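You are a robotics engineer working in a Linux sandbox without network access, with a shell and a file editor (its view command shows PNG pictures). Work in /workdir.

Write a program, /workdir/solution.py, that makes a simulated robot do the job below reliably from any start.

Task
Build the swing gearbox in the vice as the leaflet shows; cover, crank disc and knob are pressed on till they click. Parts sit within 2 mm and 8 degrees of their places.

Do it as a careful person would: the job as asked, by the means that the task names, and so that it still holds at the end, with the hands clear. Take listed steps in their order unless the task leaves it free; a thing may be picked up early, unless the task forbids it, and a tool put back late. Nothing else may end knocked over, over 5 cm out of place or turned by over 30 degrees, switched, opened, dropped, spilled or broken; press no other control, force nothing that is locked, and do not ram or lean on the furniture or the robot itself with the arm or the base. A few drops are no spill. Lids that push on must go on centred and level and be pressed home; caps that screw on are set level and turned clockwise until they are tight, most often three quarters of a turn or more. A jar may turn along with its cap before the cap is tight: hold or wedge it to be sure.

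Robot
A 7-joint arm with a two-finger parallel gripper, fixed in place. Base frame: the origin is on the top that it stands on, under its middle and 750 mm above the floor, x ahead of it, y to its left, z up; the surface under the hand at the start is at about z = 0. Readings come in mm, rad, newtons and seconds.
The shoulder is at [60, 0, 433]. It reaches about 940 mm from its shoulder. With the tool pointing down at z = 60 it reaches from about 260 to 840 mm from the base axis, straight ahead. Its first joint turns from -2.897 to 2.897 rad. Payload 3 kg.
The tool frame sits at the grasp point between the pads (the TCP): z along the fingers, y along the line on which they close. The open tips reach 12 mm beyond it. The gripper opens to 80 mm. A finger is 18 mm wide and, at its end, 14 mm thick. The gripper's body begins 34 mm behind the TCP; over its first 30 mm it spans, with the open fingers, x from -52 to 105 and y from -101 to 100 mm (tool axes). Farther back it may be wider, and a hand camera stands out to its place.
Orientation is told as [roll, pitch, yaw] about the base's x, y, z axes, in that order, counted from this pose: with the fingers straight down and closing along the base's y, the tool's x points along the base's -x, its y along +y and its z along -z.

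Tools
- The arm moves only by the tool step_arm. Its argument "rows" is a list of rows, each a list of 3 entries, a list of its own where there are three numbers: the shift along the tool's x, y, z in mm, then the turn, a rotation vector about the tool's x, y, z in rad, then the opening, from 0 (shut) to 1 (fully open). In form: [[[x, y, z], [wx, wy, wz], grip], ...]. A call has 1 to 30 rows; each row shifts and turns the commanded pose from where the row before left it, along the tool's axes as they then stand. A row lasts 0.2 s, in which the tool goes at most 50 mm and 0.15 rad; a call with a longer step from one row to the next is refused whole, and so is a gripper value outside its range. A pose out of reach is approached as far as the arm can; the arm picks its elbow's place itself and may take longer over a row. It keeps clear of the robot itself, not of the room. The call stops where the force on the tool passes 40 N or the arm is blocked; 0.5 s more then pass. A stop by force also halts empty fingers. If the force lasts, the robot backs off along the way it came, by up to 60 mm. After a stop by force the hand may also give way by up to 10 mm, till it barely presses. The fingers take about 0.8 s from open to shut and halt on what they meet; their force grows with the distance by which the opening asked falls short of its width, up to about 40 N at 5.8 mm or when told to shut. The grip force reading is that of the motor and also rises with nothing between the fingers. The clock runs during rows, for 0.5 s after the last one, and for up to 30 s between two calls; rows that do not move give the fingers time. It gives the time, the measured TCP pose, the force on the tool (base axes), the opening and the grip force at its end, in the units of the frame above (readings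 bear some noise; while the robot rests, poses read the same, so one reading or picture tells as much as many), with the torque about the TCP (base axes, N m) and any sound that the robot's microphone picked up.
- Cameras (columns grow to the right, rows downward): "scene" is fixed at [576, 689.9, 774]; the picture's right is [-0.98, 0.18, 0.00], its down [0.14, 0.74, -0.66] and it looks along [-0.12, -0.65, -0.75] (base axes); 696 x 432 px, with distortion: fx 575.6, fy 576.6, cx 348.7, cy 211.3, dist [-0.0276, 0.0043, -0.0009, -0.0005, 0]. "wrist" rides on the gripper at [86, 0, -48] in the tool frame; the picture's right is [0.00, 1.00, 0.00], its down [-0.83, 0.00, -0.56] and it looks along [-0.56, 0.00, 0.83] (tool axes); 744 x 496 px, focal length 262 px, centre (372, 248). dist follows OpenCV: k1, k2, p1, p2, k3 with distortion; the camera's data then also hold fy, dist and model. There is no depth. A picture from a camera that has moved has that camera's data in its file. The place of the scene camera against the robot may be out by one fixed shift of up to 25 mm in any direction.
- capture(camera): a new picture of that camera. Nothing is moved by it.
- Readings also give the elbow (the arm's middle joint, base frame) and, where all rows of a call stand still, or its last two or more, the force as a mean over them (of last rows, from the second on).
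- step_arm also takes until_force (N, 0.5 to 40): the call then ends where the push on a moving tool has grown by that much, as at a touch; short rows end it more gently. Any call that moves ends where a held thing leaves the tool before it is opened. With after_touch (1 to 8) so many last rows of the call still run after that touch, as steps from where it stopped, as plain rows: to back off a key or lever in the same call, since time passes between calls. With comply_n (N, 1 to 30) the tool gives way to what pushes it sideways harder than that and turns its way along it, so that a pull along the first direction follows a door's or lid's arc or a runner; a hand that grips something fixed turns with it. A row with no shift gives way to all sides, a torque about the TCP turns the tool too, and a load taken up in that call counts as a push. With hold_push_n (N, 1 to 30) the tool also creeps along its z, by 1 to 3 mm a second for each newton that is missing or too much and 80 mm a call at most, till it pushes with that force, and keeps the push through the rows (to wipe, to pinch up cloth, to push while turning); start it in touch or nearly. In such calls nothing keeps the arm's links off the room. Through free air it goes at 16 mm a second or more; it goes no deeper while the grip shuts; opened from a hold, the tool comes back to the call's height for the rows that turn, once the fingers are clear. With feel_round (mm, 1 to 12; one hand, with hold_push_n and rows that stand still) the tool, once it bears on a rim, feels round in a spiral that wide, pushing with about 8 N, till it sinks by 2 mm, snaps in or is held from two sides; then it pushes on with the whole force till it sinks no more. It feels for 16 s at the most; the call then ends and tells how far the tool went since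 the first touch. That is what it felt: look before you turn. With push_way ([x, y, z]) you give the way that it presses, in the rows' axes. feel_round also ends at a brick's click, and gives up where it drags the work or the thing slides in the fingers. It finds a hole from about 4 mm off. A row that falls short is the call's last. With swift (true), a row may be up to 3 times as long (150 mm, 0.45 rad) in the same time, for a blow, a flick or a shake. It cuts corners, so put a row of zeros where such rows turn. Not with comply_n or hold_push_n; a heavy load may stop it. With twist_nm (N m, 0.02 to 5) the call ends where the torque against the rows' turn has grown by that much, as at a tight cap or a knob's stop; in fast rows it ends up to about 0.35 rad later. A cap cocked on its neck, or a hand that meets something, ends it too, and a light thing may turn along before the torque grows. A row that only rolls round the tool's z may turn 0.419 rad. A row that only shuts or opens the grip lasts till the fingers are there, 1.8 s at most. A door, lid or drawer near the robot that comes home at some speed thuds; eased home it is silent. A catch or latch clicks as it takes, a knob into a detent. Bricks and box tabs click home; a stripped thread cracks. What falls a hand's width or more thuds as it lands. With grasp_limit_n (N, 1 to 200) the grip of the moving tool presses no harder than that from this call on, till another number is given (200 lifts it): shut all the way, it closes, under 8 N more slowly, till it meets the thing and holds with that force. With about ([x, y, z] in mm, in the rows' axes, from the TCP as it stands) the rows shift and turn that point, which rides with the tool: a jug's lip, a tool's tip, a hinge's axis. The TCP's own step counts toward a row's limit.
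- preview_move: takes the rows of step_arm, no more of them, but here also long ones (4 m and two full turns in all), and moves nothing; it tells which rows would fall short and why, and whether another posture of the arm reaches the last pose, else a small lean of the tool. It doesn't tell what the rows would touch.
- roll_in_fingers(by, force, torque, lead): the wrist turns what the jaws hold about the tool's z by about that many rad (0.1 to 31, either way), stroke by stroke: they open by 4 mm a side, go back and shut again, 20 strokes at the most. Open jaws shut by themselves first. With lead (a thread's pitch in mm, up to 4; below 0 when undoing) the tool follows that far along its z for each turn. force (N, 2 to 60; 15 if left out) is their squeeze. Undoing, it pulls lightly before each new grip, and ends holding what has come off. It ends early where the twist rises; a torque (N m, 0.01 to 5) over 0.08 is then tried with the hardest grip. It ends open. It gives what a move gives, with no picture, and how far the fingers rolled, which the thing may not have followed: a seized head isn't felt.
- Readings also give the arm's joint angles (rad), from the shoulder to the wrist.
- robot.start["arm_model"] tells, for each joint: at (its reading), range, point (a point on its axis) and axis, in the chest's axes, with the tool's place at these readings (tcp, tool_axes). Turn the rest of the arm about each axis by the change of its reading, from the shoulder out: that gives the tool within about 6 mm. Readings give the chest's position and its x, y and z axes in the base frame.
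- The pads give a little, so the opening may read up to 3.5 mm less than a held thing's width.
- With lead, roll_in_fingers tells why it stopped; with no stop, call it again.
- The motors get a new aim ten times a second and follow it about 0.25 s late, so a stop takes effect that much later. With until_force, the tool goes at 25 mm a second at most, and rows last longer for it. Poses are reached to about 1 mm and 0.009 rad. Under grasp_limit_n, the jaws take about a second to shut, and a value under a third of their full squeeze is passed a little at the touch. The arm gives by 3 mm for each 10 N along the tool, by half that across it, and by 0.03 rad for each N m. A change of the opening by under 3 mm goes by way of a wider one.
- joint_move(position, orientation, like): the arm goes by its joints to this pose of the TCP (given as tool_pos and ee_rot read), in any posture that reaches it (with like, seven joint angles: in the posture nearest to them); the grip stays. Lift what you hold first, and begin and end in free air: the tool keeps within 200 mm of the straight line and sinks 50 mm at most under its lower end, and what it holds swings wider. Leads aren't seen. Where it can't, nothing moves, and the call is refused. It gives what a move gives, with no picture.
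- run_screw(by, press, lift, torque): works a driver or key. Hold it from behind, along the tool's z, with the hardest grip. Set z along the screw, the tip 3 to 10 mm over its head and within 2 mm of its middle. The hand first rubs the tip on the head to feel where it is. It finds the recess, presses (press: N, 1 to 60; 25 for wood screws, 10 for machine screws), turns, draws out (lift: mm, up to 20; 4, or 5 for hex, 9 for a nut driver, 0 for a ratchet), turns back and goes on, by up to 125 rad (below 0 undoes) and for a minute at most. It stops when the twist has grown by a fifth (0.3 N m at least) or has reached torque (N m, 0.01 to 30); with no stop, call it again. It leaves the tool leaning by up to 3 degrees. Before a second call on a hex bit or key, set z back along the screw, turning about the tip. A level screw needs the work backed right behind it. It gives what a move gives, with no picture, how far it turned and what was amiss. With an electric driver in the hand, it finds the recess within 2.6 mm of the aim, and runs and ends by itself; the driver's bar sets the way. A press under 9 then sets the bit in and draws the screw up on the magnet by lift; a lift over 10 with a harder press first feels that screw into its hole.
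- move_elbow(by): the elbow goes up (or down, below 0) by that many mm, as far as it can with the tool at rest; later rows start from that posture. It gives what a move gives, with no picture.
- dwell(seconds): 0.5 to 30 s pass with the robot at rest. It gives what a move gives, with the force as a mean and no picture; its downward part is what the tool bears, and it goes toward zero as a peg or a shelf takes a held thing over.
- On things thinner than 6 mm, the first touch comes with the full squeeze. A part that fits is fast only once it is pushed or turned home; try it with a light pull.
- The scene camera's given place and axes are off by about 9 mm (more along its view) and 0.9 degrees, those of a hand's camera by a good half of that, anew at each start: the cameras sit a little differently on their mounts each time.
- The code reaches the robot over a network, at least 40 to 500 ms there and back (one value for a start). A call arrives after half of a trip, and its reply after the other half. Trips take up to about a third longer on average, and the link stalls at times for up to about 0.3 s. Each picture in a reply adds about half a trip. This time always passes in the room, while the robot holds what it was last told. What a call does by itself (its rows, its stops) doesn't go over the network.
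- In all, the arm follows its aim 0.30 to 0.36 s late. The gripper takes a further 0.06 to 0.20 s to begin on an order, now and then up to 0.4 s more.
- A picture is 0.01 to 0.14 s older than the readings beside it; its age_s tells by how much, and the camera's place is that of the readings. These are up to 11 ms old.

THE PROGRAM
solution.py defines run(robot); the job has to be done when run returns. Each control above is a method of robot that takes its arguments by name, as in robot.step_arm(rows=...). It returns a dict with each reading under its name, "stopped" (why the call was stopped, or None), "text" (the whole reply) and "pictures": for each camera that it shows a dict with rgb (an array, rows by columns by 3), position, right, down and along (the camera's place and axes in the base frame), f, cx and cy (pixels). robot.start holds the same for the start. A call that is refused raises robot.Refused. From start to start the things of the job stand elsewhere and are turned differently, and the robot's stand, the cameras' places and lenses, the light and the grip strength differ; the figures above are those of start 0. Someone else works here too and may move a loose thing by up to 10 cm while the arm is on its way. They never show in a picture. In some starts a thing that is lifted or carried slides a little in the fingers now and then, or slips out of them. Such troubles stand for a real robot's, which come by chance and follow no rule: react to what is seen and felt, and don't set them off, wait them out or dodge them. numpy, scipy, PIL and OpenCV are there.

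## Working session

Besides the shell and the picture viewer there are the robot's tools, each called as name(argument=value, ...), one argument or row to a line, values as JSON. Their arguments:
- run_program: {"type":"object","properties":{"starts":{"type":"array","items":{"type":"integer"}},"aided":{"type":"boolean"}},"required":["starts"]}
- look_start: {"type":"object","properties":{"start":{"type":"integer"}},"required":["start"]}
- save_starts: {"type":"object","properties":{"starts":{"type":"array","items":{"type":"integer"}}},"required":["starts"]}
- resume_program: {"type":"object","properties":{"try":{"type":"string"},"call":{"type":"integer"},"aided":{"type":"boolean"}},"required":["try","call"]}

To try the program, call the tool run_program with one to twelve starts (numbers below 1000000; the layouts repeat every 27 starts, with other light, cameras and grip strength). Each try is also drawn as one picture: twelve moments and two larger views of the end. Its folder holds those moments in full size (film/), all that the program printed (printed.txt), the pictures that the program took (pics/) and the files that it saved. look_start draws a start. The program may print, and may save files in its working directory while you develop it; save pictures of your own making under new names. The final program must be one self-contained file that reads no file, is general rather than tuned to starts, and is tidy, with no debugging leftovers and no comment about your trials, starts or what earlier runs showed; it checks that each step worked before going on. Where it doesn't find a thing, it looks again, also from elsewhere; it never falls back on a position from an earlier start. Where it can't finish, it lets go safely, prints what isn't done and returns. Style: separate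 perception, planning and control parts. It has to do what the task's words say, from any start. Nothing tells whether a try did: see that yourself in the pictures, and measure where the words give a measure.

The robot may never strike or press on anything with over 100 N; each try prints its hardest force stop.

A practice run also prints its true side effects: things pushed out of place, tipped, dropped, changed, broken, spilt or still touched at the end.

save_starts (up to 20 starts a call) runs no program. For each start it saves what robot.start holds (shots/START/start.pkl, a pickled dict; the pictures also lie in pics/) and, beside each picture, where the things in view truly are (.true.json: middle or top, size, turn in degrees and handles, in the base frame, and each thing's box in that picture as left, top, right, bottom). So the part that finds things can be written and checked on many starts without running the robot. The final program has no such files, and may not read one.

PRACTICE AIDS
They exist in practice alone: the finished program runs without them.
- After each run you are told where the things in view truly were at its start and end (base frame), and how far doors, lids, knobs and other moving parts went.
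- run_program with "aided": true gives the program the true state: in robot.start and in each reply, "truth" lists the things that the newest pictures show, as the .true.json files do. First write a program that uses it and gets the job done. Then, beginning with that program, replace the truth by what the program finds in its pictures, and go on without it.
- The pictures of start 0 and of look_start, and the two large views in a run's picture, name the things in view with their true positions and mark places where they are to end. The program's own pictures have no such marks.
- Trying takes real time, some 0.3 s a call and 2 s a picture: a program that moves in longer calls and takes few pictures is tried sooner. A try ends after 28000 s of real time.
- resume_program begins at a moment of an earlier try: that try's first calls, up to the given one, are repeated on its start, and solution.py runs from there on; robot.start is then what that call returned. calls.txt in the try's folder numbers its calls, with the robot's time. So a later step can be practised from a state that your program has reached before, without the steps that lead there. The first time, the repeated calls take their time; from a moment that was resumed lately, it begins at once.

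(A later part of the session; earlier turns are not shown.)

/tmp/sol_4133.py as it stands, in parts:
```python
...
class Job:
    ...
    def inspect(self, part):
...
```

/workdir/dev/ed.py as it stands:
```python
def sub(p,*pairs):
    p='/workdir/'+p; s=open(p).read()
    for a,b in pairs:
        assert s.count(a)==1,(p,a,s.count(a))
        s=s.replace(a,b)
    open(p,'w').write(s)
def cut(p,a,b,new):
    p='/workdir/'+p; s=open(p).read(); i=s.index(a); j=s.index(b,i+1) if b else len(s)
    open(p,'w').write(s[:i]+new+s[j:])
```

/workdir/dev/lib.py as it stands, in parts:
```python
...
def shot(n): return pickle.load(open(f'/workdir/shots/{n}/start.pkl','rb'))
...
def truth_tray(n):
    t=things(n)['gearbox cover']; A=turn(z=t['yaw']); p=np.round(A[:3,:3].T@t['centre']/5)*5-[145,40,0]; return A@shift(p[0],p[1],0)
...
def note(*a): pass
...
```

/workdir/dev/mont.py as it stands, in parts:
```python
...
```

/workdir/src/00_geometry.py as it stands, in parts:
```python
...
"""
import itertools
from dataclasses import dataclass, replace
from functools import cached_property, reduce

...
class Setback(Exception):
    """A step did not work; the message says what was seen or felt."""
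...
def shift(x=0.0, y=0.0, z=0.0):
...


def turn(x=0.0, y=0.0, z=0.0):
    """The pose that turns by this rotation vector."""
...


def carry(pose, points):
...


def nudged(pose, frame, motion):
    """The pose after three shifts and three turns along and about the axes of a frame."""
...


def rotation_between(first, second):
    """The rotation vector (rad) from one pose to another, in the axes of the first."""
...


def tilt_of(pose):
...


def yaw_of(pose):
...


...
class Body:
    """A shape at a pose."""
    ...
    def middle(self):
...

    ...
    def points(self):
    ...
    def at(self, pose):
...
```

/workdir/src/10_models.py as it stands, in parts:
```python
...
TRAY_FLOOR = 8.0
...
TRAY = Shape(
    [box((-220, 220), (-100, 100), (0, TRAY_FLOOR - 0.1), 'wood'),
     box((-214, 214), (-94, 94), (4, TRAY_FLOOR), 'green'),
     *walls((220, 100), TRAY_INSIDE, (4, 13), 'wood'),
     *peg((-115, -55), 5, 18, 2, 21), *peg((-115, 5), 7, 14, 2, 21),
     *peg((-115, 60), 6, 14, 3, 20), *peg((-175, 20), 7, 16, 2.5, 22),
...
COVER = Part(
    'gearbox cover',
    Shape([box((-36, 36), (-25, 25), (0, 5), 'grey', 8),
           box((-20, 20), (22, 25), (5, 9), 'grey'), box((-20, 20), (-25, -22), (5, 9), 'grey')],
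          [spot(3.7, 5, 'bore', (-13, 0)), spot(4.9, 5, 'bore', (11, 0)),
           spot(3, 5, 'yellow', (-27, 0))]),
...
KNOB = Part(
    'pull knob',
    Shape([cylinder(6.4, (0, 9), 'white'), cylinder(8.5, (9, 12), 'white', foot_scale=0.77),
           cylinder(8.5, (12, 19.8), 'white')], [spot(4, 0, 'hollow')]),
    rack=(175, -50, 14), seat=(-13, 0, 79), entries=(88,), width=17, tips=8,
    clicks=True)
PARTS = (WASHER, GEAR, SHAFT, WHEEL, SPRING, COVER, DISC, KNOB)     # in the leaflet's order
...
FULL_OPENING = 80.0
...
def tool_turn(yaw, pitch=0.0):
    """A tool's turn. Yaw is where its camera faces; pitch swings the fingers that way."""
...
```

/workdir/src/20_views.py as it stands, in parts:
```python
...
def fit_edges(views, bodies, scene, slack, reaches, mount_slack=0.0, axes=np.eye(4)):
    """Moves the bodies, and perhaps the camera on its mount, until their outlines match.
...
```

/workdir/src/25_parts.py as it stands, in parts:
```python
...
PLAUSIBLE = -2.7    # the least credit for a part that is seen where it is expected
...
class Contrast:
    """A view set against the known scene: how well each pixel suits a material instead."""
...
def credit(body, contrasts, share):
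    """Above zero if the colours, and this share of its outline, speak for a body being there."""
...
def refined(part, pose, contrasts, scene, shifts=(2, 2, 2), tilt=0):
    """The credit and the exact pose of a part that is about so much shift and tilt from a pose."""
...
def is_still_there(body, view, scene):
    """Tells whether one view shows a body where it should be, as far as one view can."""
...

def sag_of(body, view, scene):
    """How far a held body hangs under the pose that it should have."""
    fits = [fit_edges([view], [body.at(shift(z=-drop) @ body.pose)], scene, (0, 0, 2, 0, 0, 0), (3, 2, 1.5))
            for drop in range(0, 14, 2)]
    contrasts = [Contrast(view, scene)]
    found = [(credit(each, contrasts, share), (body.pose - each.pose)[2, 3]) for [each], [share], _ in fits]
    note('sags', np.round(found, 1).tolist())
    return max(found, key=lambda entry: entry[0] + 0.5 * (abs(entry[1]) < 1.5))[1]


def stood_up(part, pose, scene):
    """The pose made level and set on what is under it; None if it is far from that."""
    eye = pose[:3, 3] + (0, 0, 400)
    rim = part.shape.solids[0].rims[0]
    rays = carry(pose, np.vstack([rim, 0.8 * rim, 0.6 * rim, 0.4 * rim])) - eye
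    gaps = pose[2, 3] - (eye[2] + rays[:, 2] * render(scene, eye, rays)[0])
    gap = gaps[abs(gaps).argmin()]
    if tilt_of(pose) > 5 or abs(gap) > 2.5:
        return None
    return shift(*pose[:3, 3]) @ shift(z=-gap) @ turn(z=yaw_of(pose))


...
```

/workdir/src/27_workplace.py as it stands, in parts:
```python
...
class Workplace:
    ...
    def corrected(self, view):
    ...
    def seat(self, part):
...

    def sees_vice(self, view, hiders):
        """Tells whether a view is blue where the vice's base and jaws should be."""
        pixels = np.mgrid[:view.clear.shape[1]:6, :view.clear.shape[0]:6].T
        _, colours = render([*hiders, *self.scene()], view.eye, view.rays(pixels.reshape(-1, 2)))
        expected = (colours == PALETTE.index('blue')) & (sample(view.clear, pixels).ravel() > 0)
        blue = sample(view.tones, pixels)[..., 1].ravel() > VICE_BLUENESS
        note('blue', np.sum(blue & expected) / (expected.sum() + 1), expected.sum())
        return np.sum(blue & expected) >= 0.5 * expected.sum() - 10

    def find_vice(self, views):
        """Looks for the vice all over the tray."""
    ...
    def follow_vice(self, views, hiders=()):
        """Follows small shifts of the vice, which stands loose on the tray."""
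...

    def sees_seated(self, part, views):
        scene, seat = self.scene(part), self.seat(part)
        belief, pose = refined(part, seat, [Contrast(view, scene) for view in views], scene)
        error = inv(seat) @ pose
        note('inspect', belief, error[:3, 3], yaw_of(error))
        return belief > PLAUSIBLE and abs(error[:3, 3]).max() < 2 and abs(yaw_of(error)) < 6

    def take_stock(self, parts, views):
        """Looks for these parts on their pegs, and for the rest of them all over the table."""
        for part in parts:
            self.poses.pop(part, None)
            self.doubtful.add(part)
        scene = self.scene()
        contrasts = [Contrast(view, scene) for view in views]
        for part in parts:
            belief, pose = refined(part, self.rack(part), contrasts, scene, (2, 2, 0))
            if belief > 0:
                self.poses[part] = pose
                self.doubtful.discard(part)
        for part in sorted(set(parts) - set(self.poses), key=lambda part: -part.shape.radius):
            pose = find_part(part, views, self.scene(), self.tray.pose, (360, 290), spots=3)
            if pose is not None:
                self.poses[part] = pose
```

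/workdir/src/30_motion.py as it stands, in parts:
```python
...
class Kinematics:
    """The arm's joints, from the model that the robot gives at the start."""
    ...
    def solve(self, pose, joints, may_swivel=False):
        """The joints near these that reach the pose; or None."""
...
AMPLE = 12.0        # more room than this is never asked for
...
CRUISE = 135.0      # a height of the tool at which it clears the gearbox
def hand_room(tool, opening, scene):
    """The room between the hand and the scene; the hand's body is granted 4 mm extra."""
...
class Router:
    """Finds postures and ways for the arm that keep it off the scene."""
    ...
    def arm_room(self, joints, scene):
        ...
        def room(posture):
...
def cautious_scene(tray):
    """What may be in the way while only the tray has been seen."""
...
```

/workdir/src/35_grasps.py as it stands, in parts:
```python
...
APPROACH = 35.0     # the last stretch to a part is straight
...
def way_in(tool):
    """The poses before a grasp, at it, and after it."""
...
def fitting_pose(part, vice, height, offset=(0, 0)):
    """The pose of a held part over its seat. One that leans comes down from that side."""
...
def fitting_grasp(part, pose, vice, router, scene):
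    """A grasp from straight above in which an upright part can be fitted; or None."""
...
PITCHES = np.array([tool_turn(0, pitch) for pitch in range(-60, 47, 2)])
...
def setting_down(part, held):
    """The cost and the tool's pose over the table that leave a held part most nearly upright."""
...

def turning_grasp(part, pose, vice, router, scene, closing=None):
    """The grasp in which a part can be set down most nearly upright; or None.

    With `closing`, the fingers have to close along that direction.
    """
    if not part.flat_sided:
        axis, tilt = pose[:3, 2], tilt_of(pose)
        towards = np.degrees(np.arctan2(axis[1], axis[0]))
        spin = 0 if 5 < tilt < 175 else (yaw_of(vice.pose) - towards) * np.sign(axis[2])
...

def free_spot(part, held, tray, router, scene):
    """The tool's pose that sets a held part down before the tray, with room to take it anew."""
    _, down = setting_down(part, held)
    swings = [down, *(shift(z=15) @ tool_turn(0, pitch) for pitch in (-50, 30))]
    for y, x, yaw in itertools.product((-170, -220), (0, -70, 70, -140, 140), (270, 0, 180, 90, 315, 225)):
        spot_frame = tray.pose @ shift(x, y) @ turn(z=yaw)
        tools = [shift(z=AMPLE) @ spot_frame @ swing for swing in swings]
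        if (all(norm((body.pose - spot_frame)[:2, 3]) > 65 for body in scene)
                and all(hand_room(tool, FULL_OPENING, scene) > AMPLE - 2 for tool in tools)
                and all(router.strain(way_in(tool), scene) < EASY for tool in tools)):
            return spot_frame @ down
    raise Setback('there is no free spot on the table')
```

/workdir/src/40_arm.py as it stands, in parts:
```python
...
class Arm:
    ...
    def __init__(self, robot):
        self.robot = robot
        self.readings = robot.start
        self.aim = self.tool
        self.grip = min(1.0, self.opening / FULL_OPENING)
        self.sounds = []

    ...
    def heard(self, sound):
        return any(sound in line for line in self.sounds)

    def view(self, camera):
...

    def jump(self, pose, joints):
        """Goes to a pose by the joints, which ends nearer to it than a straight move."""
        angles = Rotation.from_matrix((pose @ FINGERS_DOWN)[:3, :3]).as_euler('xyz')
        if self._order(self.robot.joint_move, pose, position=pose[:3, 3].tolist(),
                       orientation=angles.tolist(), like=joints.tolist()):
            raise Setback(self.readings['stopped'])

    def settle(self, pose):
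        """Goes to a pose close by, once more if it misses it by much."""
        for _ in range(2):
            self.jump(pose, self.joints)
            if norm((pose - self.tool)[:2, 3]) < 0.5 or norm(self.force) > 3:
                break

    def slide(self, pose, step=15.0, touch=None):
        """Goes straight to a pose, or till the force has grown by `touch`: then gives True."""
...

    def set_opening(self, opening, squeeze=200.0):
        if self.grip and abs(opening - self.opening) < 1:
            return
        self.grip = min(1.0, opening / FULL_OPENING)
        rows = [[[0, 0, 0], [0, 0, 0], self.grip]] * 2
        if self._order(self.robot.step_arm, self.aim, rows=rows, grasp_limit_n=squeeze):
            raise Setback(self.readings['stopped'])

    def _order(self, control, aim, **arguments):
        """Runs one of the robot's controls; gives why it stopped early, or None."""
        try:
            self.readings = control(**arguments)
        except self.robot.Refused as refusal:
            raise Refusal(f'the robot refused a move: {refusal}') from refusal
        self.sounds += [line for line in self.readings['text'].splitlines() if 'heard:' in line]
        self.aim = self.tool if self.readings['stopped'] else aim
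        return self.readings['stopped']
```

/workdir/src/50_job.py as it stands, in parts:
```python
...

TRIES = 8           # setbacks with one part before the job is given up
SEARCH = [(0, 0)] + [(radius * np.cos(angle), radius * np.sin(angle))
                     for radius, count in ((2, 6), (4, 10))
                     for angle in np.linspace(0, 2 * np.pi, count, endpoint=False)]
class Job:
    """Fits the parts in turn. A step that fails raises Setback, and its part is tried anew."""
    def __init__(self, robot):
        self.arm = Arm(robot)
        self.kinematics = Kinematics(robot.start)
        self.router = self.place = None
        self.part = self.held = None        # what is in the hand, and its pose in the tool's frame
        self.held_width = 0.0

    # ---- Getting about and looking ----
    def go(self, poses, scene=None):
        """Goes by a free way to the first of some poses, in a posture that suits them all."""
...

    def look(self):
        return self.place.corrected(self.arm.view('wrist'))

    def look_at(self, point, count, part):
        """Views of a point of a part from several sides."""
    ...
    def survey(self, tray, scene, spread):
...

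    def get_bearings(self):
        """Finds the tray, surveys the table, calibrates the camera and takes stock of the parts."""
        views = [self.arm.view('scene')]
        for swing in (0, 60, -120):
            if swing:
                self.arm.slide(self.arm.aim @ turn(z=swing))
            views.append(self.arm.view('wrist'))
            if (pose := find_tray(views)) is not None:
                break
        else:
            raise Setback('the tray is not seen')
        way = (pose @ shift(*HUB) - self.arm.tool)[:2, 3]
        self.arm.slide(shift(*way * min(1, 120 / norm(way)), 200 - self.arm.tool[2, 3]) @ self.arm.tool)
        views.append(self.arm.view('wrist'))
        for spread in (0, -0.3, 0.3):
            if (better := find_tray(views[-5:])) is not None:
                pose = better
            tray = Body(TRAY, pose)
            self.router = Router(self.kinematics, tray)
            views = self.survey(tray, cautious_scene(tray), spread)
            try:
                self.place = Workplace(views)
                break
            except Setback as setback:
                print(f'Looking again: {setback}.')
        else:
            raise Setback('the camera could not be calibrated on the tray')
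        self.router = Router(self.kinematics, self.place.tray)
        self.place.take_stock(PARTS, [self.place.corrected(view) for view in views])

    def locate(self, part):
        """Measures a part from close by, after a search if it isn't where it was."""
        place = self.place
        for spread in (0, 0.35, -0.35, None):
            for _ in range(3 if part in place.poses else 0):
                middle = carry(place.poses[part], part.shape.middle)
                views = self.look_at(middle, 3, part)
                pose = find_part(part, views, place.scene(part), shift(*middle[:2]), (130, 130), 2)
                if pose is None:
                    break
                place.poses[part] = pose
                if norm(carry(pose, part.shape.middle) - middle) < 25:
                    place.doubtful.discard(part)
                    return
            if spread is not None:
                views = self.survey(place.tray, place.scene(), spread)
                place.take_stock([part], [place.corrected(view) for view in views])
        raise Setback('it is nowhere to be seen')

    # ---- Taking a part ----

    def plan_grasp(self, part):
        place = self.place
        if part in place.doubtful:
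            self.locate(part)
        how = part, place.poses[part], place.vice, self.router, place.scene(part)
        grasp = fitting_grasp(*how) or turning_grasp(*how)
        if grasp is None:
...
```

```bash
cd /workdir; grep -n "" runs/027_start0/notes.txt | sed -n '18,62p' | cut -d: -f2- | cut -c1-170; echo ...; tail -75 runs/027_start0/notes.txt | cut -c1-170 | grep -v "look_at/go" 
```

```text
17 fetch/approach/look x008.png
# pregrasp 2.35 [0.26 0.09 0.  ]
18 37s fetch/grip/slide [-114.2  -54.8   33.7] y80 F [ 0.  0. -0.] w 27.5 q3 -0.0 
19 38s fetch/grip/settle/jump [-115.   -55.3   30.8] y80 F [0. 1. 0.] w 27.5 q3 -0.0 
20 40s fetch/grip/set_opening [-114.9  -55.1   30.9] y80 F [1. 0. 0.] w 13.7 q3 -0.0 
21 fetch/grip/look x009.png
22 42s mount/lift/slide [-114.7  -54.9   67. ] y80 F [ 0. -0. -0.] w 13.7 q3 -0.0 
23 mount/lift/look x010.png
24 43s mount/go/swing_to/jump [-115.3  -55.6   93.9] y80 F [1. 0. 0.] w 13.7 q3 -0.0 
25 45s mount/go/swing_to/jump [ 5.   0.2 94.5] y90 F [ 0. -0.  1.] w 13.7 q3 -0.0 
26 46s mount/go/swing_to/jump [ 4.8  0.  87.3] y90 F [ 0. -1.  0.] w 13.7 q3 -0.0 
27 mount/look x011.png
# vice 0.98 [0.09 0.39 0.  ] 0.15
28 48s mount/slide [10.1 -0.5 63.1] y90 F [ 0.  1. -0.] w 13.7 q3 -0.0 
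29 mount/look x012.png
30 50s mount/thread/settle/jump [10.1 -0.7 59.5] y90 F [ 0. -0.  0.] w 13.7 q3 -0.0 
31 51s mount/thread/jump [10.2 -0.2 54.2] y90 F [ 2. -0.  0.] w 13.7 q3 -0.0 
# thread -0.25 [0.12 0.13] [ 1.5 -0.3  0.5]
32 52s push_home/settle/jump [10.2 -0.2 54.2] y90 F [ 2. -0.  0.] w 13.7 q3 -0.0 
# seat [] -0.25 [0.12 0.13]
33 54s let_go/set_opening [10.2 -0.2 54.2] y90 F [-1.  0.  0.] w 17.7 q3 -0.0 
34 55s jump [ 7.9 -0.7 57.4] y90 F [-0. -0.  1.] w 17.7 q3 -0.0 
35 58s retreat/slide [ 5.  -1.8 91.2] y90 F [-0.  0. -1.] w 17.7 q3 -0.0 
36 60s look_at/set_opening [ 5.  -1.7 91.1] y90 F [ 1.  0. -0.] w 80.2 q3 -0.0 
37 61s look_at/go/swing_to/jump [10.8 44.6 99.6] y90 F [1. 0. 1.] w 80.2 q3 0.0 
38 look_at/look x013.png
39 63s look_at/go/swing_to/jump [-36.1 108.1  99.4] y60 F [ 0. -0. -0.] w 80.2 q3 -0.3 
40 look_at/look x014.png
# vice 0.97 [ 2.07 -0.07  0.  ] -0.02
# inspect 2.35 [-0.37  0.28  0.  ] -0.00
41 66s fetch/plan_grasp/locate/look_at/go/swing_to/jump [ 68.2 -43.2  99.4] y60 F [ 1.  0. -0.] w 80.2 q3 -0.0 
42 fetch/plan_grasp/locate/look_at/look x015.png
43 70s fetch/plan_grasp/locate/look_at/go/swing_to/jump [ 179.4 -129.8   99.4] y60 F [ 1. -0.  0.] w 80.2 q3 0.6 
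44 fetch/plan_grasp/locate/look_at/look x016.png
45 74s fetch/plan_grasp/locate/look_at/go/swing_to/jump [101.5 -33.7  99.4] y150 F [ 0. -0. -0.] w 80.2 q3 0.0 
46 fetch/plan_grasp/locate/look_at/look x017.png
# grasp crank gear True 0.00 180.00
47 79s fetch/approach/set_opening [101.6 -33.9  99.2] y150 F [ 0.  1. -1.] w 20.3 q3 0.0 
48 84s fetch/approach/go/swing_to/jump [ 114.7 -151.4   75.9] y-73 F [1. 0. 0.] w 20.3 q3 -0.0 
49 fetch/approach/look x018.png
# pregrasp 3.17 [ 0.52 -0.3   0.  ]
50 86s fetch/grip/slide [ 114.9 -150.5   42.4] y-73 F [ 1. -0. -0.] w 20.3 q3 -0.0 
51 87s fetch/grip/settle/jump [ 114.4 -150.9   40.2] y-73 F [-0. -0.  0.] w 20.3 q3 -0.0 
52 88s fetch/grip/settle/jump [ 114.3 -150.8   40.3] y-73 F [-1.  1.  0.] w 20.3 q3 -0.0 
53 90s fetch/grip/set_opening [ 115.1 -150.5   40.3] y-73 F [0. 0. 0.] w 6.4 q3 -0.0 
...
# grasp crank disc True 0.00 180.00
186 277s fetch/approach/set_opening [-160.1   -5.1   99.9] y-90 F [-0.  1. -0.] w 33.8 q3 -0.0 
187 280s fetch/approach/go/swing_to/swing_to/jump [-114.3   24.9   73.2] y-180 F [ 0. -0.  0.] w 33.8 q3 -0.1 
188 283s fetch/approach/go/swing_to/swing_to/jump [-64.7  65.3  60.2] y89 F [-1.  0.  0.] w 33.8 q3 -0.3 
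189 fetch/approach/look x057.png
# pregrasp 3.68 [-0.12 -0.22  0.  ]
190 286s fetch/grip/slide [-63.7  65.8  27.1] y90 F [-0.  0. -0.] w 33.8 q3 -0.3 
191 287s fetch/grip/settle/jump [-65.2  65.6  25.3] y90 F [ 0.  0. -1.] w 33.8 q3 -0.3 
192 289s fetch/grip/set_opening [-65.2  65.5  25.1] y90 F [1. 1. 0.] w 20.7 q3 -0.3 
193 fetch/grip/look x058.png
194 290s mount/lift/slide [-64.4  64.2  60.3] y90 F [-0.  0.  1.] w 20.7 q3 -0.3 
195 mount/lift/look x059.png
196 292s mount/go/swing_to/jump [-64.2  63.5 134.8] y90 F [-0.  0. -0.] w 20.7 q3 -0.4 
197 294s mount/go/swing_to/jump [ 11.3   0.2 134.6] y130 F [-0.  0. -0.] w 20.7 q3 -0.0 
198 295s mount/go/swing_to/jump [ 11.1   0.3 105.2] y130 F [ 0. -1. -1.] w 20.7 q3 -0.0 
199 mount/look x060.png
# vice 0.66 [ 0.11 -0.15  0.  ] 1.02
200 297s mount/slide [10.7  0.4 98.6] y130 F [-0.  0. -0.] w 20.7 q3 -0.0 
201 mount/look x061.png
202 299s mount/thread/settle/jump [10.9  0.2 95. ] y130 F [ 0.  1. -0.] w 20.7 q3 -0.0 
203 300s mount/thread/jump [10.5  0.3 90.8] y130 F [ 0.  0. -0.] w 20.7 q3 -0.0 
# thread 0.32 [-0.21  0.11] [ 0.4  0.  -0.2]
204 302s push_home/slide [ 9.5  0.8 84.4] y130 F [ 0. -1.  1.] w 20.7 q3 -0.0 stopped in row 6: the force on the tool changed by as much as was asked; the commanded pose 
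# seat ['heard: snap'] -1.08 [-1.3   0.63]
205 304s let_go/set_opening [10.3 -0.3 84.5] y130 F [0. 0. 0.] w 27.9 q3 -0.0 
206 306s retreat/slide [ 11.   -0.9 119.8] y130 F [-1. -0.  0.] w 27.9 q3 -0.0 
207 308s look_at/set_opening [ 11.   -0.9 119.7] y130 F [ 0.  1. -0.] w 79.8 q3 -0.0 
209 look_at/look x062.png
213 look_at/look x063.png
# vice 0.70 [-0.04  0.    0.  ] 0.18
# inspect 0.85 [0.37 0.39 0.  ] -0.52
215 fetch/plan_grasp/locate/look_at/look x064.png
217 fetch/plan_grasp/locate/look_at/look x065.png
219 fetch/plan_grasp/locate/look_at/look x066.png
# grasp pull knob True 0.00 180.00
220 327s fetch/approach/set_opening [-216.2  -99.5   99.6] y-140 F [ 0. -0.  1.] w 28.8 q3 0.0 
221 331s fetch/approach/go/swing_to/jump [-100.9 -126.7   55.3] y99 F [ 0. -0.  0.] w 28.8 q3 -0.0 
222 fetch/approach/look x067.png
# pregrasp 4.78 [-0.09 -0.1   0.  ]
223 333s fetch/grip/slide [-101.3 -128.2   23.7] y99 F [-0.  0.  1.] w 28.8 q3 -0.0 
224 335s fetch/grip/settle/jump [-101.  -127.2   20. ] y99 F [0. 1. 0.] w 28.8 q3 -0.0 
225 336s fetch/grip/settle/jump [-101.1 -127.3   20. ] y99 F [ 0. -0. -0.] w 28.8 q3 -0.0 
226 337s fetch/grip/set_opening [-101.1 -127.3   20. ] y99 F [ 1.  0. -0.] w 15.9 q3 -0.0 
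227 fetch/grip/look x068.png
228 339s mount/lift/slide [-102.  -125.9   56.3] y99 F [ 0. -0. -0.] w 15.9 q3 -0.0 
229 mount/lift/look x069.png
230 342s mount/go/swing_to/jump [-12.7  -0.2 120.3] y80 F [-1.  0.  0.] w 15.9 q3 -0.0 
231 mount/look x070.png
# vice 0.78 [-0.16 -0.21  0.  ] -0.33
232 343s mount/slide [-13.6   0.5 113.9] y80 F [ 0. -0.  0.] w 15.9 q3 -0.0 
233 mount/look x071.png
234 345s mount/thread/settle/jump [-13.   -0.2 110.4] y80 F [-0.  0.  0.] w 15.9 q3 -0.0 
235 346s mount/thread/jump [-13.   -0.2 105.2] y80 F [-0.  0. -0.] w 15.9 q3 -0.0 
# thread 0.02 [0.2  0.33] [-0.1  0.1 -0.2]
236 348s push_home/slide [-14.1  -0.1  99. ] y80 F [-0. -1.  1.] w 15.9 q3 -0.0 stopped in row 7: the force on the tool changed by as much as was asked; the commanded pos
# seat ['heard: snap'] -0.18 [-0.89  0.46]
237 350s let_go/set_opening [-14.   -0.2  99. ] y80 F [-0.  0. -0.] w 22.6 q3 -0.0 
238 352s retreat/slide [-14.3  -1.4 132.2] y80 F [ 1.  0. -1.] w 22.6 q3 -0.0 
239 354s look_at/set_opening [-14.3  -1.3 132.1] y80 F [-1. -0.  0.] w 79.9 q3 -0.0 
241 look_at/look x072.png
245 look_at/look x073.png
# vice 0.69 [-0.1  -0.12  0.  ] -0.50
# inspect 2.04 [-0.5   0.18  0.  ] -0.00
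# cpu 36.50
```

View /workdir/runs/027_start0/film.png

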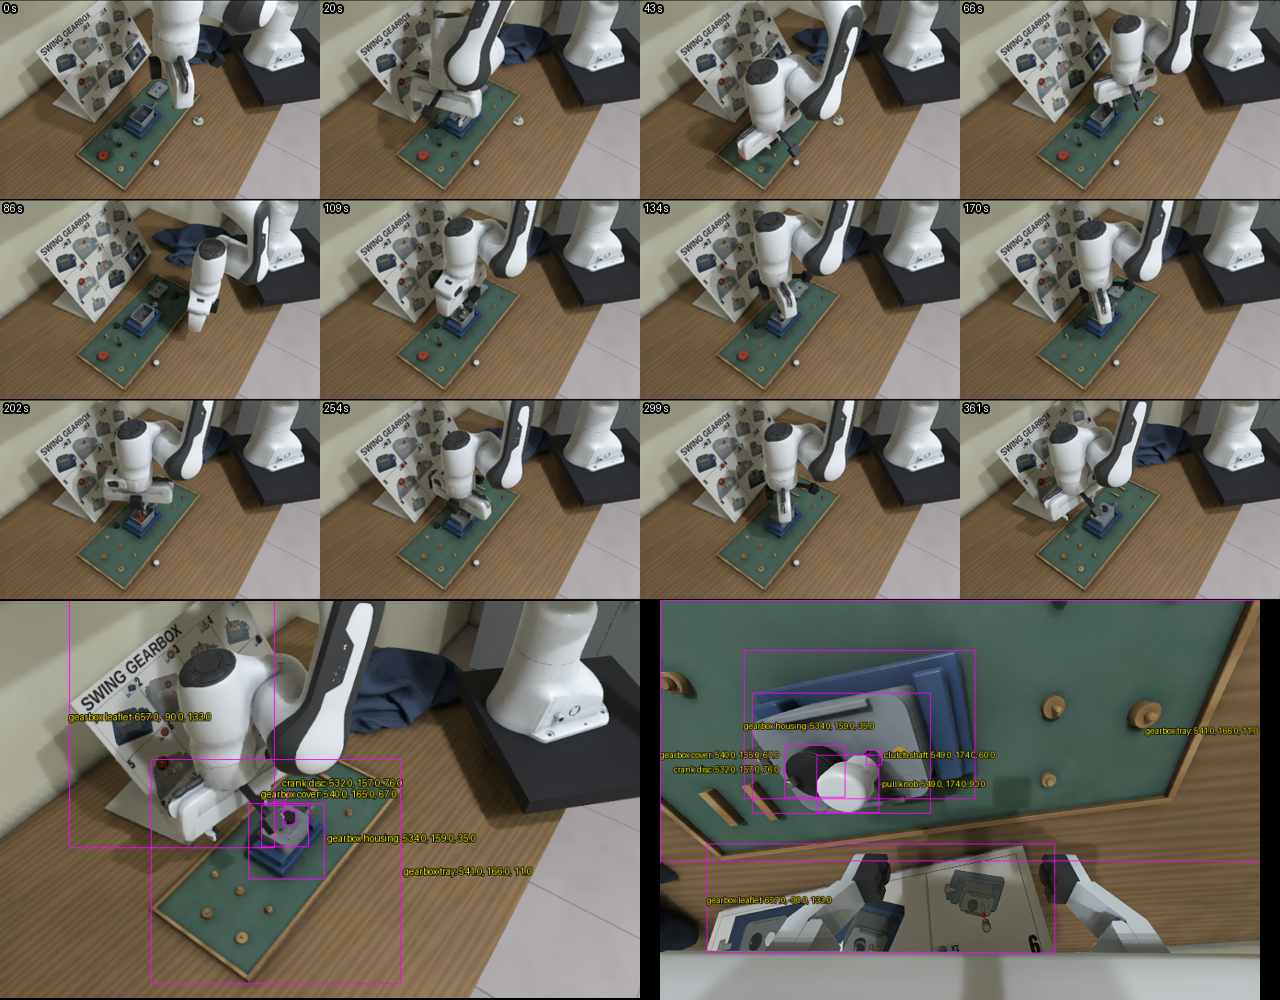

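```bash
cd /workdir; grep -B14 -A3 -m1 "blocked" runs/027_start1/notes.txt | cut -c1-200; echo; grep -B12 -A2 -m1 "blocked" runs/027_start5/notes.txt | cut -c1-200; grep -h ARM runs/027*/notes.txt | wc -l;  cat dev/t_plan.py | head -40
```

```text
271 372s fetch/set_down/go/swing_to/swing_to/jump [ 107.9 -115.4   85.9] y23 F [0. 0. 1.] w 11.7 q3 -0.0 
272 375s fetch/set_down/go/swing_to/swing_to/jump [  -0.2 -170.2   93.9] y-45 F [0. 0. 1.] w 11.7 q3 -0.0 
273 376s fetch/set_down/go/swing_to/jump [   0.3 -170.3   27.9] y-45 F [-0.  0. -0.] w 11.7 q3 0.0 
274 fetch/set_down/look x077.png
275 378s fetch/set_down/slide [   1.4 -170.3   15.2] y-45 F [-0. -0. -1.] w 11.7 q3 0.0 
276 379s fetch/set_down/let_go/set_opening [   1.2 -170.3   15.1] y-45 F [-0. -0. -0.] w 20.5 q3 0.0 
277 381s fetch/set_opening [   1.2 -170.3   15.1] y-45 F [-0. -0. -0.] w 28.6 q3 0.0 
278 382s fetch/slide [   1.  -170.3   18.2] y-45 F [ 0.  1. -0.] w 28.6 q3 0.0 
279 389s fetch/slide [ -14.7 -155.7   21.2] y-45 F [-0. -0.  0.] w 28.6 q3 -0.2 ARM15 
280 fetch/look x078.png
281 390s fetch/grip/slide [ -15.9 -154.3   21.1] y-45 F [-0.  0. -0.] w 28.6 q3 -0.2 ARM14 
282 391s fetch/grip/settle/jump [ -13.7 -155.1   18.2] y-45 F [ 0. -0.  1.] w 28.6 q3 -0.2 ARM17 
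283 393s fetch/grip/set_opening [ -13.7 -155.1   18.1] y-45 F [-1.  0. -0.] w 15.6 q3 -0.2 ARM17 
284 fetch/grip/look x079.png
285 395s fetch/lift/slide [ -14.6 -163.8   36.5] y-45 F [-0.  1. -0.] w 15.6 q3 -0.2 ARM6 stopped in row 3: the arm was blocked (upper arm on something outside); the commanded pose is now the measured
# SETBACK stopped in row 3: the arm was blocked (upper arm on something outside); the commanded pose is now the measured one
286 397s recover/slide [ -15.3 -165.1   53.8] y-45 F [ 0. -0. -0.] w 15.6 q3 -0.2 ARM-0 stopped in row 4: the arm was blocked (upper arm on something outside); the commanded pose is now the measured
# SETBACK stopped in row 4: the arm was blocked (upper arm on something outside); the commanded pose is now the measured one

201 334s fetch/set_down/go/swing_to/jump [  70.1 -169.9   28.3] y-135 F [ 0. -0.  1.] w 21.0 q3 0.0 
202 fetch/set_down/look x060.png
203 337s fetch/set_down/slide [  69.2 -170.5   15.2] y-135 F [ 0. -0.  0.] w 21.0 q3 0.0 
204 338s fetch/set_down/let_go/set_opening [  69.3 -170.6   15.2] y-135 F [-0.  0.  0.] w 29.9 q3 0.0 
205 340s fetch/set_opening [  69.3 -170.6   15.1] y-135 F [ 0.  0. -0.] w 33.7 q3 0.0 
206 341s fetch/slide [  69.4 -170.4   19.2] y-135 F [ 0. -0. -1.] w 33.7 q3 0.0 
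207 348s fetch/slide [  80.1 -160.3   20.4] y-135 F [-0. -0.  0.] w 33.7 q3 0.1 ARM11 
208 fetch/look x061.png
209 350s fetch/grip/slide [  81.3 -158.5   20.3] y-135 F [-0. -0.  1.] w 33.7 q3 0.1 ARM11 
210 351s fetch/grip/settle/jump [  80.1 -159.6   17.1] y-135 F [-1. -1.  0.] w 33.7 q3 0.2 ARM13 
211 353s fetch/grip/set_opening [  80.3 -159.7   17.1] y-135 F [-0.  0. -1.] w 21.1 q3 0.2 ARM14 
212 fetch/grip/look x062.png
213 356s fetch/lift/slide [  81.  -168.5   33.6] y-135 F [0. 0. 0.] w 21.1 q3 0.2 ARM2 stopped in row 3: the arm was blocked (forearm on something outside); the commanded pose is now the measured o
# SETBACK stopped in row 3: the arm was blocked (forearm on something outside); the commanded pose is now the measured one
214 358s recover/slide [  81.9 -178.9   37.3] y-135 F [-0. -0. -0.] w 21.1 q3 0.2 ARM2 stopped in row 3: the arm was blocked (forearm on something outside); the commanded pose is now the measured o
16
from lib import *
TR=pickle.load(open('true.pkl','rb'))
for d in (DS[int(sys.argv[1])::2] if len(sys.argv[1])==1 else sys.argv[1:]):
    n=int(d[9:]); L,scene,rack,cast=dataset(d); vice,tray=scene[:2]; R=Router(Kinematics(shot(n)),tray); poses={p:TR[d,p.name] for p in PARTS}; o=''; t0=time.time()
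    q=np.array(L[4]['read']['joint angles'])
    for p in PARTS:
        sc=[Body(k.shape,P) for k,P in poses.items() if k is not p]+scene; o+=' |'+p.name.split()[1][:3]
        for it in range(4):
            t=time.time(); g=fitting_grasp(p,poses[p],vice,R,sc) or turning_grasp(p,poses[p],vice,R,sc)
            if g is None: o+=' NONE'; break
            held=inv(g.tool)@g.part_pose
            try:
                q=R.route(q,way_in(g.tool),g.opening,np.zeros((0,3)),sc+[Body(p.shape,poses[p])])[-1][1]
                q=R.kinematics.solve(shift(z=35)@g.tool,q)
                goal=fitting_pose(p,vice,p.hover)@inv(held) if g.for_fitting else shift(z=20)@free_spot(p,held,tray,R,sc)
                q=R.route(q,[goal,shift(z=-20)@goal],g.width,carry(held,p.shape.points),sc)[-1][1]
            except Setback as e:
                o+=' '+str(e); f=e.__traceback__.tb_next.tb_frame.f_locals
                if 'ways' in f:
                    print(n,f['joints'],f['last'],f['start'][:3,3],f['goal'][:3,3])
                    for w in f['ways']() if f['last'] is not None else (): Q=[f['joints'],*(x for _,x in w),f['last']]; print([None if x is None else '%.1f,%.1f,%.0f'%(x[2],x[6],f['room'](x)) for x in Q],[f['free'](a,b) for a,b in zip(Q,Q[1:]) if a is not None and b is not None])
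                break
            if g.for_fitting: o+=' o%.0f y%.0f'%(g.opening-g.width,yaw_of(inv(vice.pose)@goal)); break
            P=shift(z=-20)@goal@held; tl=tilt_of(P); o+=' [T%.0f>%.0f p%.0f/%.0f w%.0f L%.0f r%.1f d%.1f %.0fs]'%(tilt_of(poses[p]),tl,180-tilt_of(g.tool),180-tilt_of(goal),*pinch(p,inv(held)),hand_room(g.tool,g.opening,sc),carry(P,p.shape.points)[:,2].min()-tray.pose[2,3],time.time()-t)
            if tl<35: poses[p]=shift(*P[:2,3],tray.pose[2,3])@turn(z=np.random.rand()*360)
            else:
                a=P[:3,2]; P=shift(*P[:3,3])@turn(z=np.degrees(np.arctan2(a[1],a[0])))@turn(y=90); poses[p]=shift(z=tray.pose[2,3]-carry(P,p.shape.points)[:,2].min())@P
        poses[p]=vice.pose@shift(*p.seat)
    print(n,o,'%.0fs'%(time.time()-t0))
```

```bash
cd /workdir/dev; cat > /tmp/p.py <<'E'
from ed import *
cut('src/35_grasps.py','def free_spot',None,'''def free_spot(part, held, tray, router, scene):
    """The tool's pose that sets a held part down before the tray, with room to take it anew."""
    _, down = setting_down(part, held)
    swings = [down, *shift(z=15) @ PITCHES[[0, -1]]]
    least, best = np.inf, None
    for y, x, yaw in itertools.product((-170, -220), (0, -70, 70, -140, 140), range(0, 360, 45)):
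        frame = tray.pose @ shift(x, y) @ turn(z=yaw)
        tools = [shift(z=AMPLE) @ frame @ swing for swing in swings]
        if (least > 0 and all(norm((body.pose - frame)[:2, 3]) > 65 for body in scene)
                and all(hand_room(tool, FULL_OPENING, scene) > AMPLE - 2 for tool in tools)):
            strain = max(router.strain(way_in(tool), scene) for tool in tools)
            if strain < least:
                least, best = strain, frame @ down
    if best is None:
        raise Setback('there is no free spot on the table')
    note('free spot', least, (inv(tray.pose) @ best)[:2, 3], yaw_of(inv(tray.pose) @ best))
    return best


''')
E
PYTHONPATH=. python /tmp/p.py; cat > /tmp/t.py <<'E'
import lib
from lib import *
lib.note=lambda *a: print(*[np.round(x,1) for x in a[1:]],end=' | ')
for n in range(27):
    tray=Body(TRAY,truth_tray(n)); R=Router(Kinematics(shot(n)),tray); sc=cautious_scene(tray); t=time.time()
    print(n,end=': ')
    try: free_spot(KNOB,inv(shift(z=20)@tool_turn(0)),tray,R,sc)
    except Setback as e: print(e,end='')
    print('%.1f'%(time.time()-t))
for p in PITCHES[[0,-1]]: print(hand_room(shift(z=27)@tray.pose@shift(0,-220)@p,80,sc))
E
PYTHONPATH=. python /tmp/t.py
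```

```text
Traceback (most recent call last):
  File "/tmp/t.py", line 1, in <module>
    import lib
  File "/workdir/dev/lib.py", line 3, in <module>
    open(f'/tmp/sol_{os.getpid()}.py','w').write(src); exec(compile(src,f'/tmp/sol_{os.getpid()}.py','exec'))
                                                       ~~~~^^^^^^^^^^^^^^^^^^^^^^^^^^^^^^^^^^^^^^^^^^^^^^^^^^
  File "/tmp/sol_4819.py", line 11, in <module>
    import cv2
ModuleNotFoundError: No module named 'cv2'
```

```bash
cd /workdir/dev; echo $PYTHONPATH; cat > /workdir/py <<'E'
#!/bin/sh
cd /workdir/dev; export OMP_NUM_THREADS=1 OPENBLAS_NUM_THREADS=1; PYTHONPATH=$PYTHONPATH:/workdir/dev exec python "$@"
E
chmod +x /workdir/py; /workdir/py /tmp/t.py
```

```text
0: there is no free spot on the table0.3
1: there is no free spot on the table0.3
2: there is no free spot on the table0.3
3: there is no free spot on the table0.2
4: there is no free spot on the table0.3
5: there is no free spot on the table0.3
6: there is no free spot on the table0.3
7: there is no free spot on the table0.3
8: there is no free spot on the table0.3
9: there is no free spot on the table0.3
10: there is no free spot on the table0.3
11: there is no free spot on the table0.3
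12: there is no free spot on the table0.3
13: there is no free spot on the table0.3
14: there is no free spot on the table0.3
15: there is no free spot on the table0.2
16: there is no free spot on the table0.2
17: there is no free spot on the table0.3
18: there is no free spot on the table0.3
19: there is no free spot on the table0.3
20: there is no free spot on the table0.2
21: there is no free spot on the table0.3
22: there is no free spot on the table0.3
23: there is no free spot on the table0.3
24: there is no free spot on the table0.3
25: there is no free spot on the table0.3
26: there is no free spot on the table0.2
6.600653599424774
-8.7425202667619
```

```bash
cd /workdir/dev; cat > /tmp/p.py <<'E'
from ed import *
sub('src/35_grasps.py',("swings = [down, *shift(z=15) @ PITCHES[[0, -1]]]","swings = [down, shift(z=20) @ PITCHES[0], shift(z=36) @ PITCHES[-1]]"))
E
/workdir/py /tmp/p.py; /workdir/py /tmp/t.py | paste - - - 
```

```text
0: 0.0 [   0. -220.] 135.0 | 0.9	1: 0.0 [   0. -220.] 45.0 | 1.0	2: 0.0 [   0. -220.] 135.0 | 0.9
3: 0.0 [ -70. -220.] 135.0 | 1.0	4: 0.0 [   0. -220.] 45.0 | 1.0	5: 0.0 [   0. -220.] 135.0 | 1.0
6: 0.0 [   0. -220.] 45.0 | 0.8	7: 0.0 [   0. -220.] 45.0 | 1.0	8: 0.0 [   0. -220.] 135.0 | 1.0
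9: 0.0 [   0. -220.] 135.0 | 1.0	10: 0.0 [   0. -220.] 45.0 | 0.8	11: 0.0 [   0. -220.] 135.0 | 1.0
12: 0.0 [   0. -220.] 45.0 | 0.9	13: 0.0 [   0. -220.] 45.0 | 0.9	14: 0.0 [   0. -220.] 45.0 | 0.8
15: 0.2 [-140. -220.] 135.0 | 0.9	16: 0.0 [  -0. -220.] 45.0 | 0.7	17: 0.0 [   0. -220.] 45.0 | 0.8
18: 0.0 [   0. -220.] 45.0 | 0.8	19: 0.0 [   0. -220.] 45.0 | 0.8	20: 0.3 [ -70. -220.] 45.0 | 0.7
21: 0.0 [ -70. -220.] 135.0 | 1.0	22: 0.0 [  -0. -220.] 45.0 | 0.7	23: 0.0 [   0. -220.] 45.0 | 1.0
24: 0.0 [   0. -220.] 45.0 | 0.8	25: 0.0 [   0. -220.] 135.0 | 1.0	26: 0.0 [  -0. -220.] 45.0 | 0.8
6.600653599424774	-8.7425202667619	
```

```bash
cd /workdir/dev; cat > /tmp/p.py <<'E'
from ed import *
J='src/50_job.py'
cut(J,'    # ---- Taking a part ----',None,'''    def inspect(self, part):
        """Tells whether a part is seen on its seat."""
        place = self.place
        top = carry(place.seat(part), (0, 0, part.shape.high[2]))
        for count in (2, 4):
            views = self.look_at(top, count, part)
            place.follow_vice(views)
            if place.sees_seated(part, views):
                return True
        return False

    def review(self):
        """Finds the vice anew, and takes back the steps whose parts have left their seats."""
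        place = self.place
        views = self.look_at(place.seat(COVER)[:3, 3], 3, COVER)
        if all(place.sees_vice(view) for view in views):
            place.follow_vice(views)
        else:
            place.find_vice(self.resurvey(0))
        while place.fitted and not self.inspect(place.fitted[-1]):
            place.take_back()

    # ---- Taking a part ----

    def plan_grasp(self, part):
        place = self.place
        how = part, place.poses[part], place.vice, self.router, place.scene(part)
        grasp = fitting_grasp(*how) or turning_grasp(*how)
        place.doubtful.add(part)
        if grasp is None:
            raise Setback('the fingers cannot get at it')
        note('grasp', part.name, grasp.for_fitting, tilt_of(place.poses[part]), tilt_of(grasp.tool))
        return grasp

    def approach(self, part, grasp):
        """Brings the open fingers before a part, and checks that it is still there."""
        place = self.place
        self.arm.set_opening(grasp.opening)
        self.go(way_in(grasp.tool))
        if not is_still_there(Body(part.shape, place.poses[part]), self.look(), place.scene(part)):
            raise Setback('it is no longer where it was')

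    def grip(self, part, grasp):
        arm = self.arm
        if arm.slide(grasp.tool @ shift(z=-3), touch=5):
            raise Setback('the fingers met something on the way to it')
        arm.settle(grasp.tool)
        self.held = inv(arm.tool) @ grasp.part_pose
        self.held[1, 3] = 0
        arm.set_opening(0, part.squeeze)
        if not -3.5 < arm.opening - grasp.width < 1.5:
            arm.set_opening(max(grasp.opening, arm.opening + 5))
            raise Setback('the fingers did not close on it as expected')
        self.part = part
        del self.place.poses[part]
        self.look()

    def lift(self):
        self.arm.slide(shift(z=APPROACH) @ self.arm.aim)
        self.check_hold()
        self.look()

    def check_hold(self):
        if self.arm.opening < EMPTY:
            raise Setback('it slipped out of the fingers')

    def let_go(self, by):
        self.place.poses[self.part] = self.arm.tool @ self.held
        self.part = None
        self.arm.set_opening(self.arm.opening + by)

    def retreat(self):
        if self.arm.slide(self.arm.aim @ shift(z=-APPROACH), touch=8):
            raise Setback('the fingers are caught')

    def set_down(self):
        """Sets the held part on the table, as nearly upright as it can be, and opens round it."""
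        place, part = self.place, self.part
        tool = free_spot(part, self.held, place.tray, self.router, place.scene())
        self.go([shift(z=12) @ tool, *way_in(tool)])
        self.look()
        self.arm.slide(tool, step=3, touch=3)
        self.let_go(9)
        place.poses[part] = at_rest(Body(part.shape, place.poses[part]), place.tray.pose[2, 3])

    def fetch(self, part):
        """Ends with a part in the grasp for fitting, after standing it upright if need be."""
        arm, place = self.arm, self.place
        for _ in range(5):
            grasp = self.plan_grasp(part)
            self.approach(part, grasp)
            self.grip(part, grasp)
            if grasp.for_fitting:
                return
            self.lift()
            self.set_down()
            # On its side it would roll away, so the fingers swing round without leaving it.
            how = part, place.poses[part], place.vice, self.router, place.scene(part)
            if tilt_of(place.poses[part]) > 45 and (grasp := turning_grasp(*how, arm.tool[:3, 1])):
                arm.set_opening(max(grasp.opening, arm.opening))
                self.slide_clear(shift(z=3) @ arm.aim)
                self.slide_clear(shift(z=3) @ grasp.tool)
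                self.look()
                self.grip(part, grasp)
                self.lift()
                self.set_down()
            self.retreat()
            self.locate(part)
        raise Setback('it does not come to stand upright')

    # ---- Fitting a part ----

    def tool_at(self, height, offset):
        """The tool's pose that has the held part at a height, and that far off its seat's axis."""
        return fitting_pose(self.part, self.place.vice, height, offset) @ inv(self.held)

    def held_at(self):
        """The height of the held part in the vice's frame, and its offset from its seat's axis."""
        foot = (inv(self.place.vice.pose) @ self.arm.tool @ self.held)[:3, 3]
        return foot[2], foot[:2] - self.part.seat[:2]

    def bring(self, part):
        """Carries the held part over its seat, and checks the vice and the hold from there."""
        place = self.place
        self.lift()
        self.go([self.tool_at(height, (0, 0)) for height in (part.hover, part.lowest)])
        view = self.look()
        body = Body(part.shape, view.tool @ self.held)
        if not place.sees_vice(view, [body]):
            raise Setback('the vice is no longer where it was')
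        place.follow_vice([view], [body])
        sag = sag_of(body, view, place.scene(), part.shape.high[2] - part.tips)
        self.held = inv(view.tool) @ shift(z=-sag) @ body.pose

    def thread(self, entry):
        """Feels the held part onto the top of a pin or shaft at this height."""
        arm, below = self.arm, entry - 3
        if arm.slide(self.tool_at(entry + 5, (0, 0)), touch=6):
            raise Setback('it met something above its place')
        self.look()
        for offset in SEARCH:
            arm.settle(self.tool_at(entry + 2, offset))
            for _ in range(2):
                arm.jump(self.tool_at(below, offset))
                height, offset = self.held_at()
                note('thread', height - below, offset, arm.force)
                if height < below + 1.2:
                    return
            arm.jump(self.tool_at(entry + 2, offset))
        raise Setback('it does not slip on')

    def lower(self, part):
        """Takes a threaded part down as far as the hand can follow it."""
        _, offset = self.held_at()
        if part.lean:
            self.arm.settle(self.tool_at(part.let_go, offset - (0.8, 0)))
        elif part.let_go:
            self.arm.slide(self.tool_at(part.let_go, offset / 2), touch=6)
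        else:
            self.arm.slide(self.tool_at(part.seat[2] - 6, offset), step=2, touch=5)
        note('seat', self.held_at()[0] - part.lowest, self.held_at()[1])

    def press(self, part):
        """Presses a threaded part down till it clicks."""
        _, offset = self.held_at()
        for force in (12, 25):
            self.arm.slide(self.tool_at(part.seat[2] - force / 2, offset), step=2, touch=force)
            note('seat', self.held_at()[0] - part.lowest, self.held_at()[1])
            if self.arm.heard('snap'):
                return
        if not self.arm.is_held_down():
            raise Setback('it does not click')

    def fit(self, part):
        arm, place = self.arm, self.place
        if part in place.doubtful:
            self.locate(part)
        if part.clicks or not place.is_on_seat(part, place.poses[part]):
            self.fetch(part)
            height, offset = self.held_at()
            if norm(offset) > 2.5 or height > part.entries[-1] - 2:
                self.bring(part)
                for entry in part.entries:
                    self.thread(entry)
            (self.press if part.clicks else self.lower)(part)
            self.let_go(4.5 if part.lean else 7)
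            if part.lean:
                arm.jump(nudged(arm.aim, place.vice.pose, (-2, 0, 3, 0, 0, 0)))
            self.retreat()
            if not self.inspect(part):
                raise Setback('it is not seen in its place')
        place.fitted.append(part)

    # ---- The whole ----

    def clear_hand(self):
        """Gets the hand free and empty."""
        arm, place = self.arm, self.place
        if arm.tool[2, 3] < CRUISE - 20:
            self.slide_clear(shift(z=APPROACH) @ arm.tool)
        if self.part and arm.opening < EMPTY:
            place.poses[self.part] = shift(*arm.tool[:2, 3], TRAY_FLOOR)
            self.part = None
        if self.part:
            self.set_down()
            self.retreat()

    def build(self):
        self.get_bearings()
        place, setbacks, troubled = self.place, Counter(), False
        while len(place.fitted) < len(PARTS):
            part = PARTS[len(place.fitted)]
            try:
                if troubled:
                    self.clear_hand()
                    self.review()
                    troubled = False
                else:
                    self.fit(part)
            except Setback as setback:
                note('SETBACK', part.name, setback)
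                print(f'{part.name}: {str(setback)[:70]}')
                setbacks[part] += 1
                if setbacks[part] == TRIES:
                    raise
                troubled = True
            if self.arm.heard('pop'):
                while COVER in place.fitted:
                    place.take_back()

    def withdraw(self):
        self.clear_hand()
        tray = self.place.tray.pose
        poses = [tray @ shift(0, -200, 200) @ tool_turn(yaw) for yaw in range(0, 360, 45)]
        self.go([min(poses, key=lambda pose: self.router.strain([pose], self.place.scene())
                     + norm(rotation_between(self.arm.tool, pose)))])


def run(robot):
    job = Job(robot)
    for step in (job.build, job.withdraw):
        try:
            step()
        except Setback as setback:
            print(f'Giving up: {setback}.')
        if not job.place:
            break
    missing = [part.name for part in PARTS[len(job.place.fitted) if job.place else 0:]]
    print(f'Not fitted: {", ".join(missing)}.' if missing else 'The gearbox is built.')
''')
sub(J,("        self.held_width = 0.0\n",""),
("SEARCH = [","EMPTY = 2.0         # fingers shut farther than this hold nothing\nSEARCH = ["),
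("    def look(self):",'''    def slide_clear(self, pose):
        """Goes straight to a pose, unless that would bring the elbow near the room."""
        joints = self.kinematics.solve(pose, self.arm.joints)
        if joints is not None and self.router.arm_room(joints, self.place.scene()) > AMPLE:
            self.arm.slide(pose)
        else:
            self.go([pose])

    def look(self):'''),
("    def get_bearings(self):",'''    def resurvey(self, spread):
        place = self.place
        return [place.corrected(view) for view in self.survey(place.tray, place.scene(), spread)]

    def get_bearings(self):'''),
("""                views = self.survey(place.tray, place.scene(), spread)
                place.take_stock([part], [place.corrected(view) for view in views])
""","""                place.take_stock([part], self.resurvey(spread))
"""))
sub('src/00_geometry.py',("import itertools\n","import itertools\nfrom collections import Counter\n"))
A='src/40_arm.py'
sub(A,("self.sounds = []","self.sounds = ''"),
('''        return any(sound in line for line in self.sounds)
''','''        """Tells whether a sound was heard since this was last asked about it."""
        sounds, self.sounds = self.sounds, self.sounds.replace(sound, '')
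        return sound in sounds
'''),
("self.sounds += [line for line in self.readings['text'].splitlines() if 'heard:' in line]","self.sounds += ''.join(line for line in self.readings['text'].splitlines() if 'heard:' in line)"),
("def jump(self, pose, joints):","def jump(self, pose, joints=None):"),
("like=joints.tolist()):","like=like.tolist()):"),
("        if self._order(self.robot.joint_move","        like = self.joints if joints is None else joints\n        if self._order(self.robot.joint_move"),
("self.jump(pose, self.joints)","self.jump(pose)"),
("    def set_opening(",'''    def is_held_down(self):
        """Tries with a light pull whether the thing in the fingers is fast."""
        start = self.tool
        for rise in (1, 2, 3):
            self.jump(shift(z=rise) @ start)
            if self.force[2] < -2.5:
                self.jump(start)
                return True
        return False

    def set_opening('''))
W='src/27_workplace.py'
sub(W,("def sees_vice(self, view, hiders):","def sees_vice(self, view, hiders=()):"))
cut(W,"    def sees_seated","    def take_stock",'''    def is_on_seat(self, part, pose):
        error = inv(self.seat(part)) @ pose
        note('on seat', part.name, error[:3, 3], yaw_of(error) * part.keyed, tilt_of(error))
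        return abs(error[:3, 3]).max() < 2 and max(tilt_of(error), part.keyed * abs(yaw_of(error))) < 6

    def sees_seated(self, part, views):
        scene = self.scene(part)
        belief, pose = refined(part, self.seat(part), [Contrast(view, scene) for view in views], scene)
        note('inspect', belief)
        return belief > PLAUSIBLE and self.is_on_seat(part, pose)

    def take_back(self):
        """Counts the last fitted part as not fitted."""
        part = self.fitted.pop()
        self.poses[part] = self.seat(part)
        self.doubtful.add(part)

''')
cut('src/25_parts.py',"def sag_of","def stood_up",'''def sag_of(body, view, scene, most):
    """How far a held body plainly hangs under the pose that it should have."""
    contrasts, found = [Contrast(view, scene)], []
    for guess in np.arange(0, most - 1, 2):
        lower = body.at(shift(z=-guess) @ body.pose)
        [lower], [share], _ = fit_edges([view], [lower], scene, (0, 0, 2, 0, 0, 0), (3, 2, 1.5))
        sag, belief = (body.pose - lower.pose)[2, 3], credit(lower, contrasts, share)
        found.append((belief, sag) if sag > 1.5 else (belief + 0.5, 0.0))
    if max(found)[1]: note('SAG', np.round(found, 1).tolist())
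    return max(found)[1]


''')
sub('src/35_grasps.py',("def turning_grasp(",'''def at_rest(body, floor):
    """The pose into which a body tips when it is let go on a floor at this height."""
    def tipped(angle):
        pivot = shift(*min(body.points, key=lambda point: point[2]))
        moved = body.at(nudged(body.pose, pivot, (0, 0, 0, *hinge * angle)))
        return body.at(shift(z=floor - moved.points[:, 2].min()) @ moved.pose)

    hinge = np.cross((0, 0, 1), body.pose[:3, 2])
    hinge /= norm(hinge) + 1e-9
    for _ in range(90):
        body = min(map(tipped, (0, 1, -1)), key=lambda option: option.middle[2])
    return body.pose


def turning_grasp('''))
E
/workdir/py /tmp/p.py; cd ..; sed -i 's/^TRIES = 8 /TRIES = 4 /' src/50_job.py; sh mk.sh; python -c "import solution"
```

```text
(no output)
```

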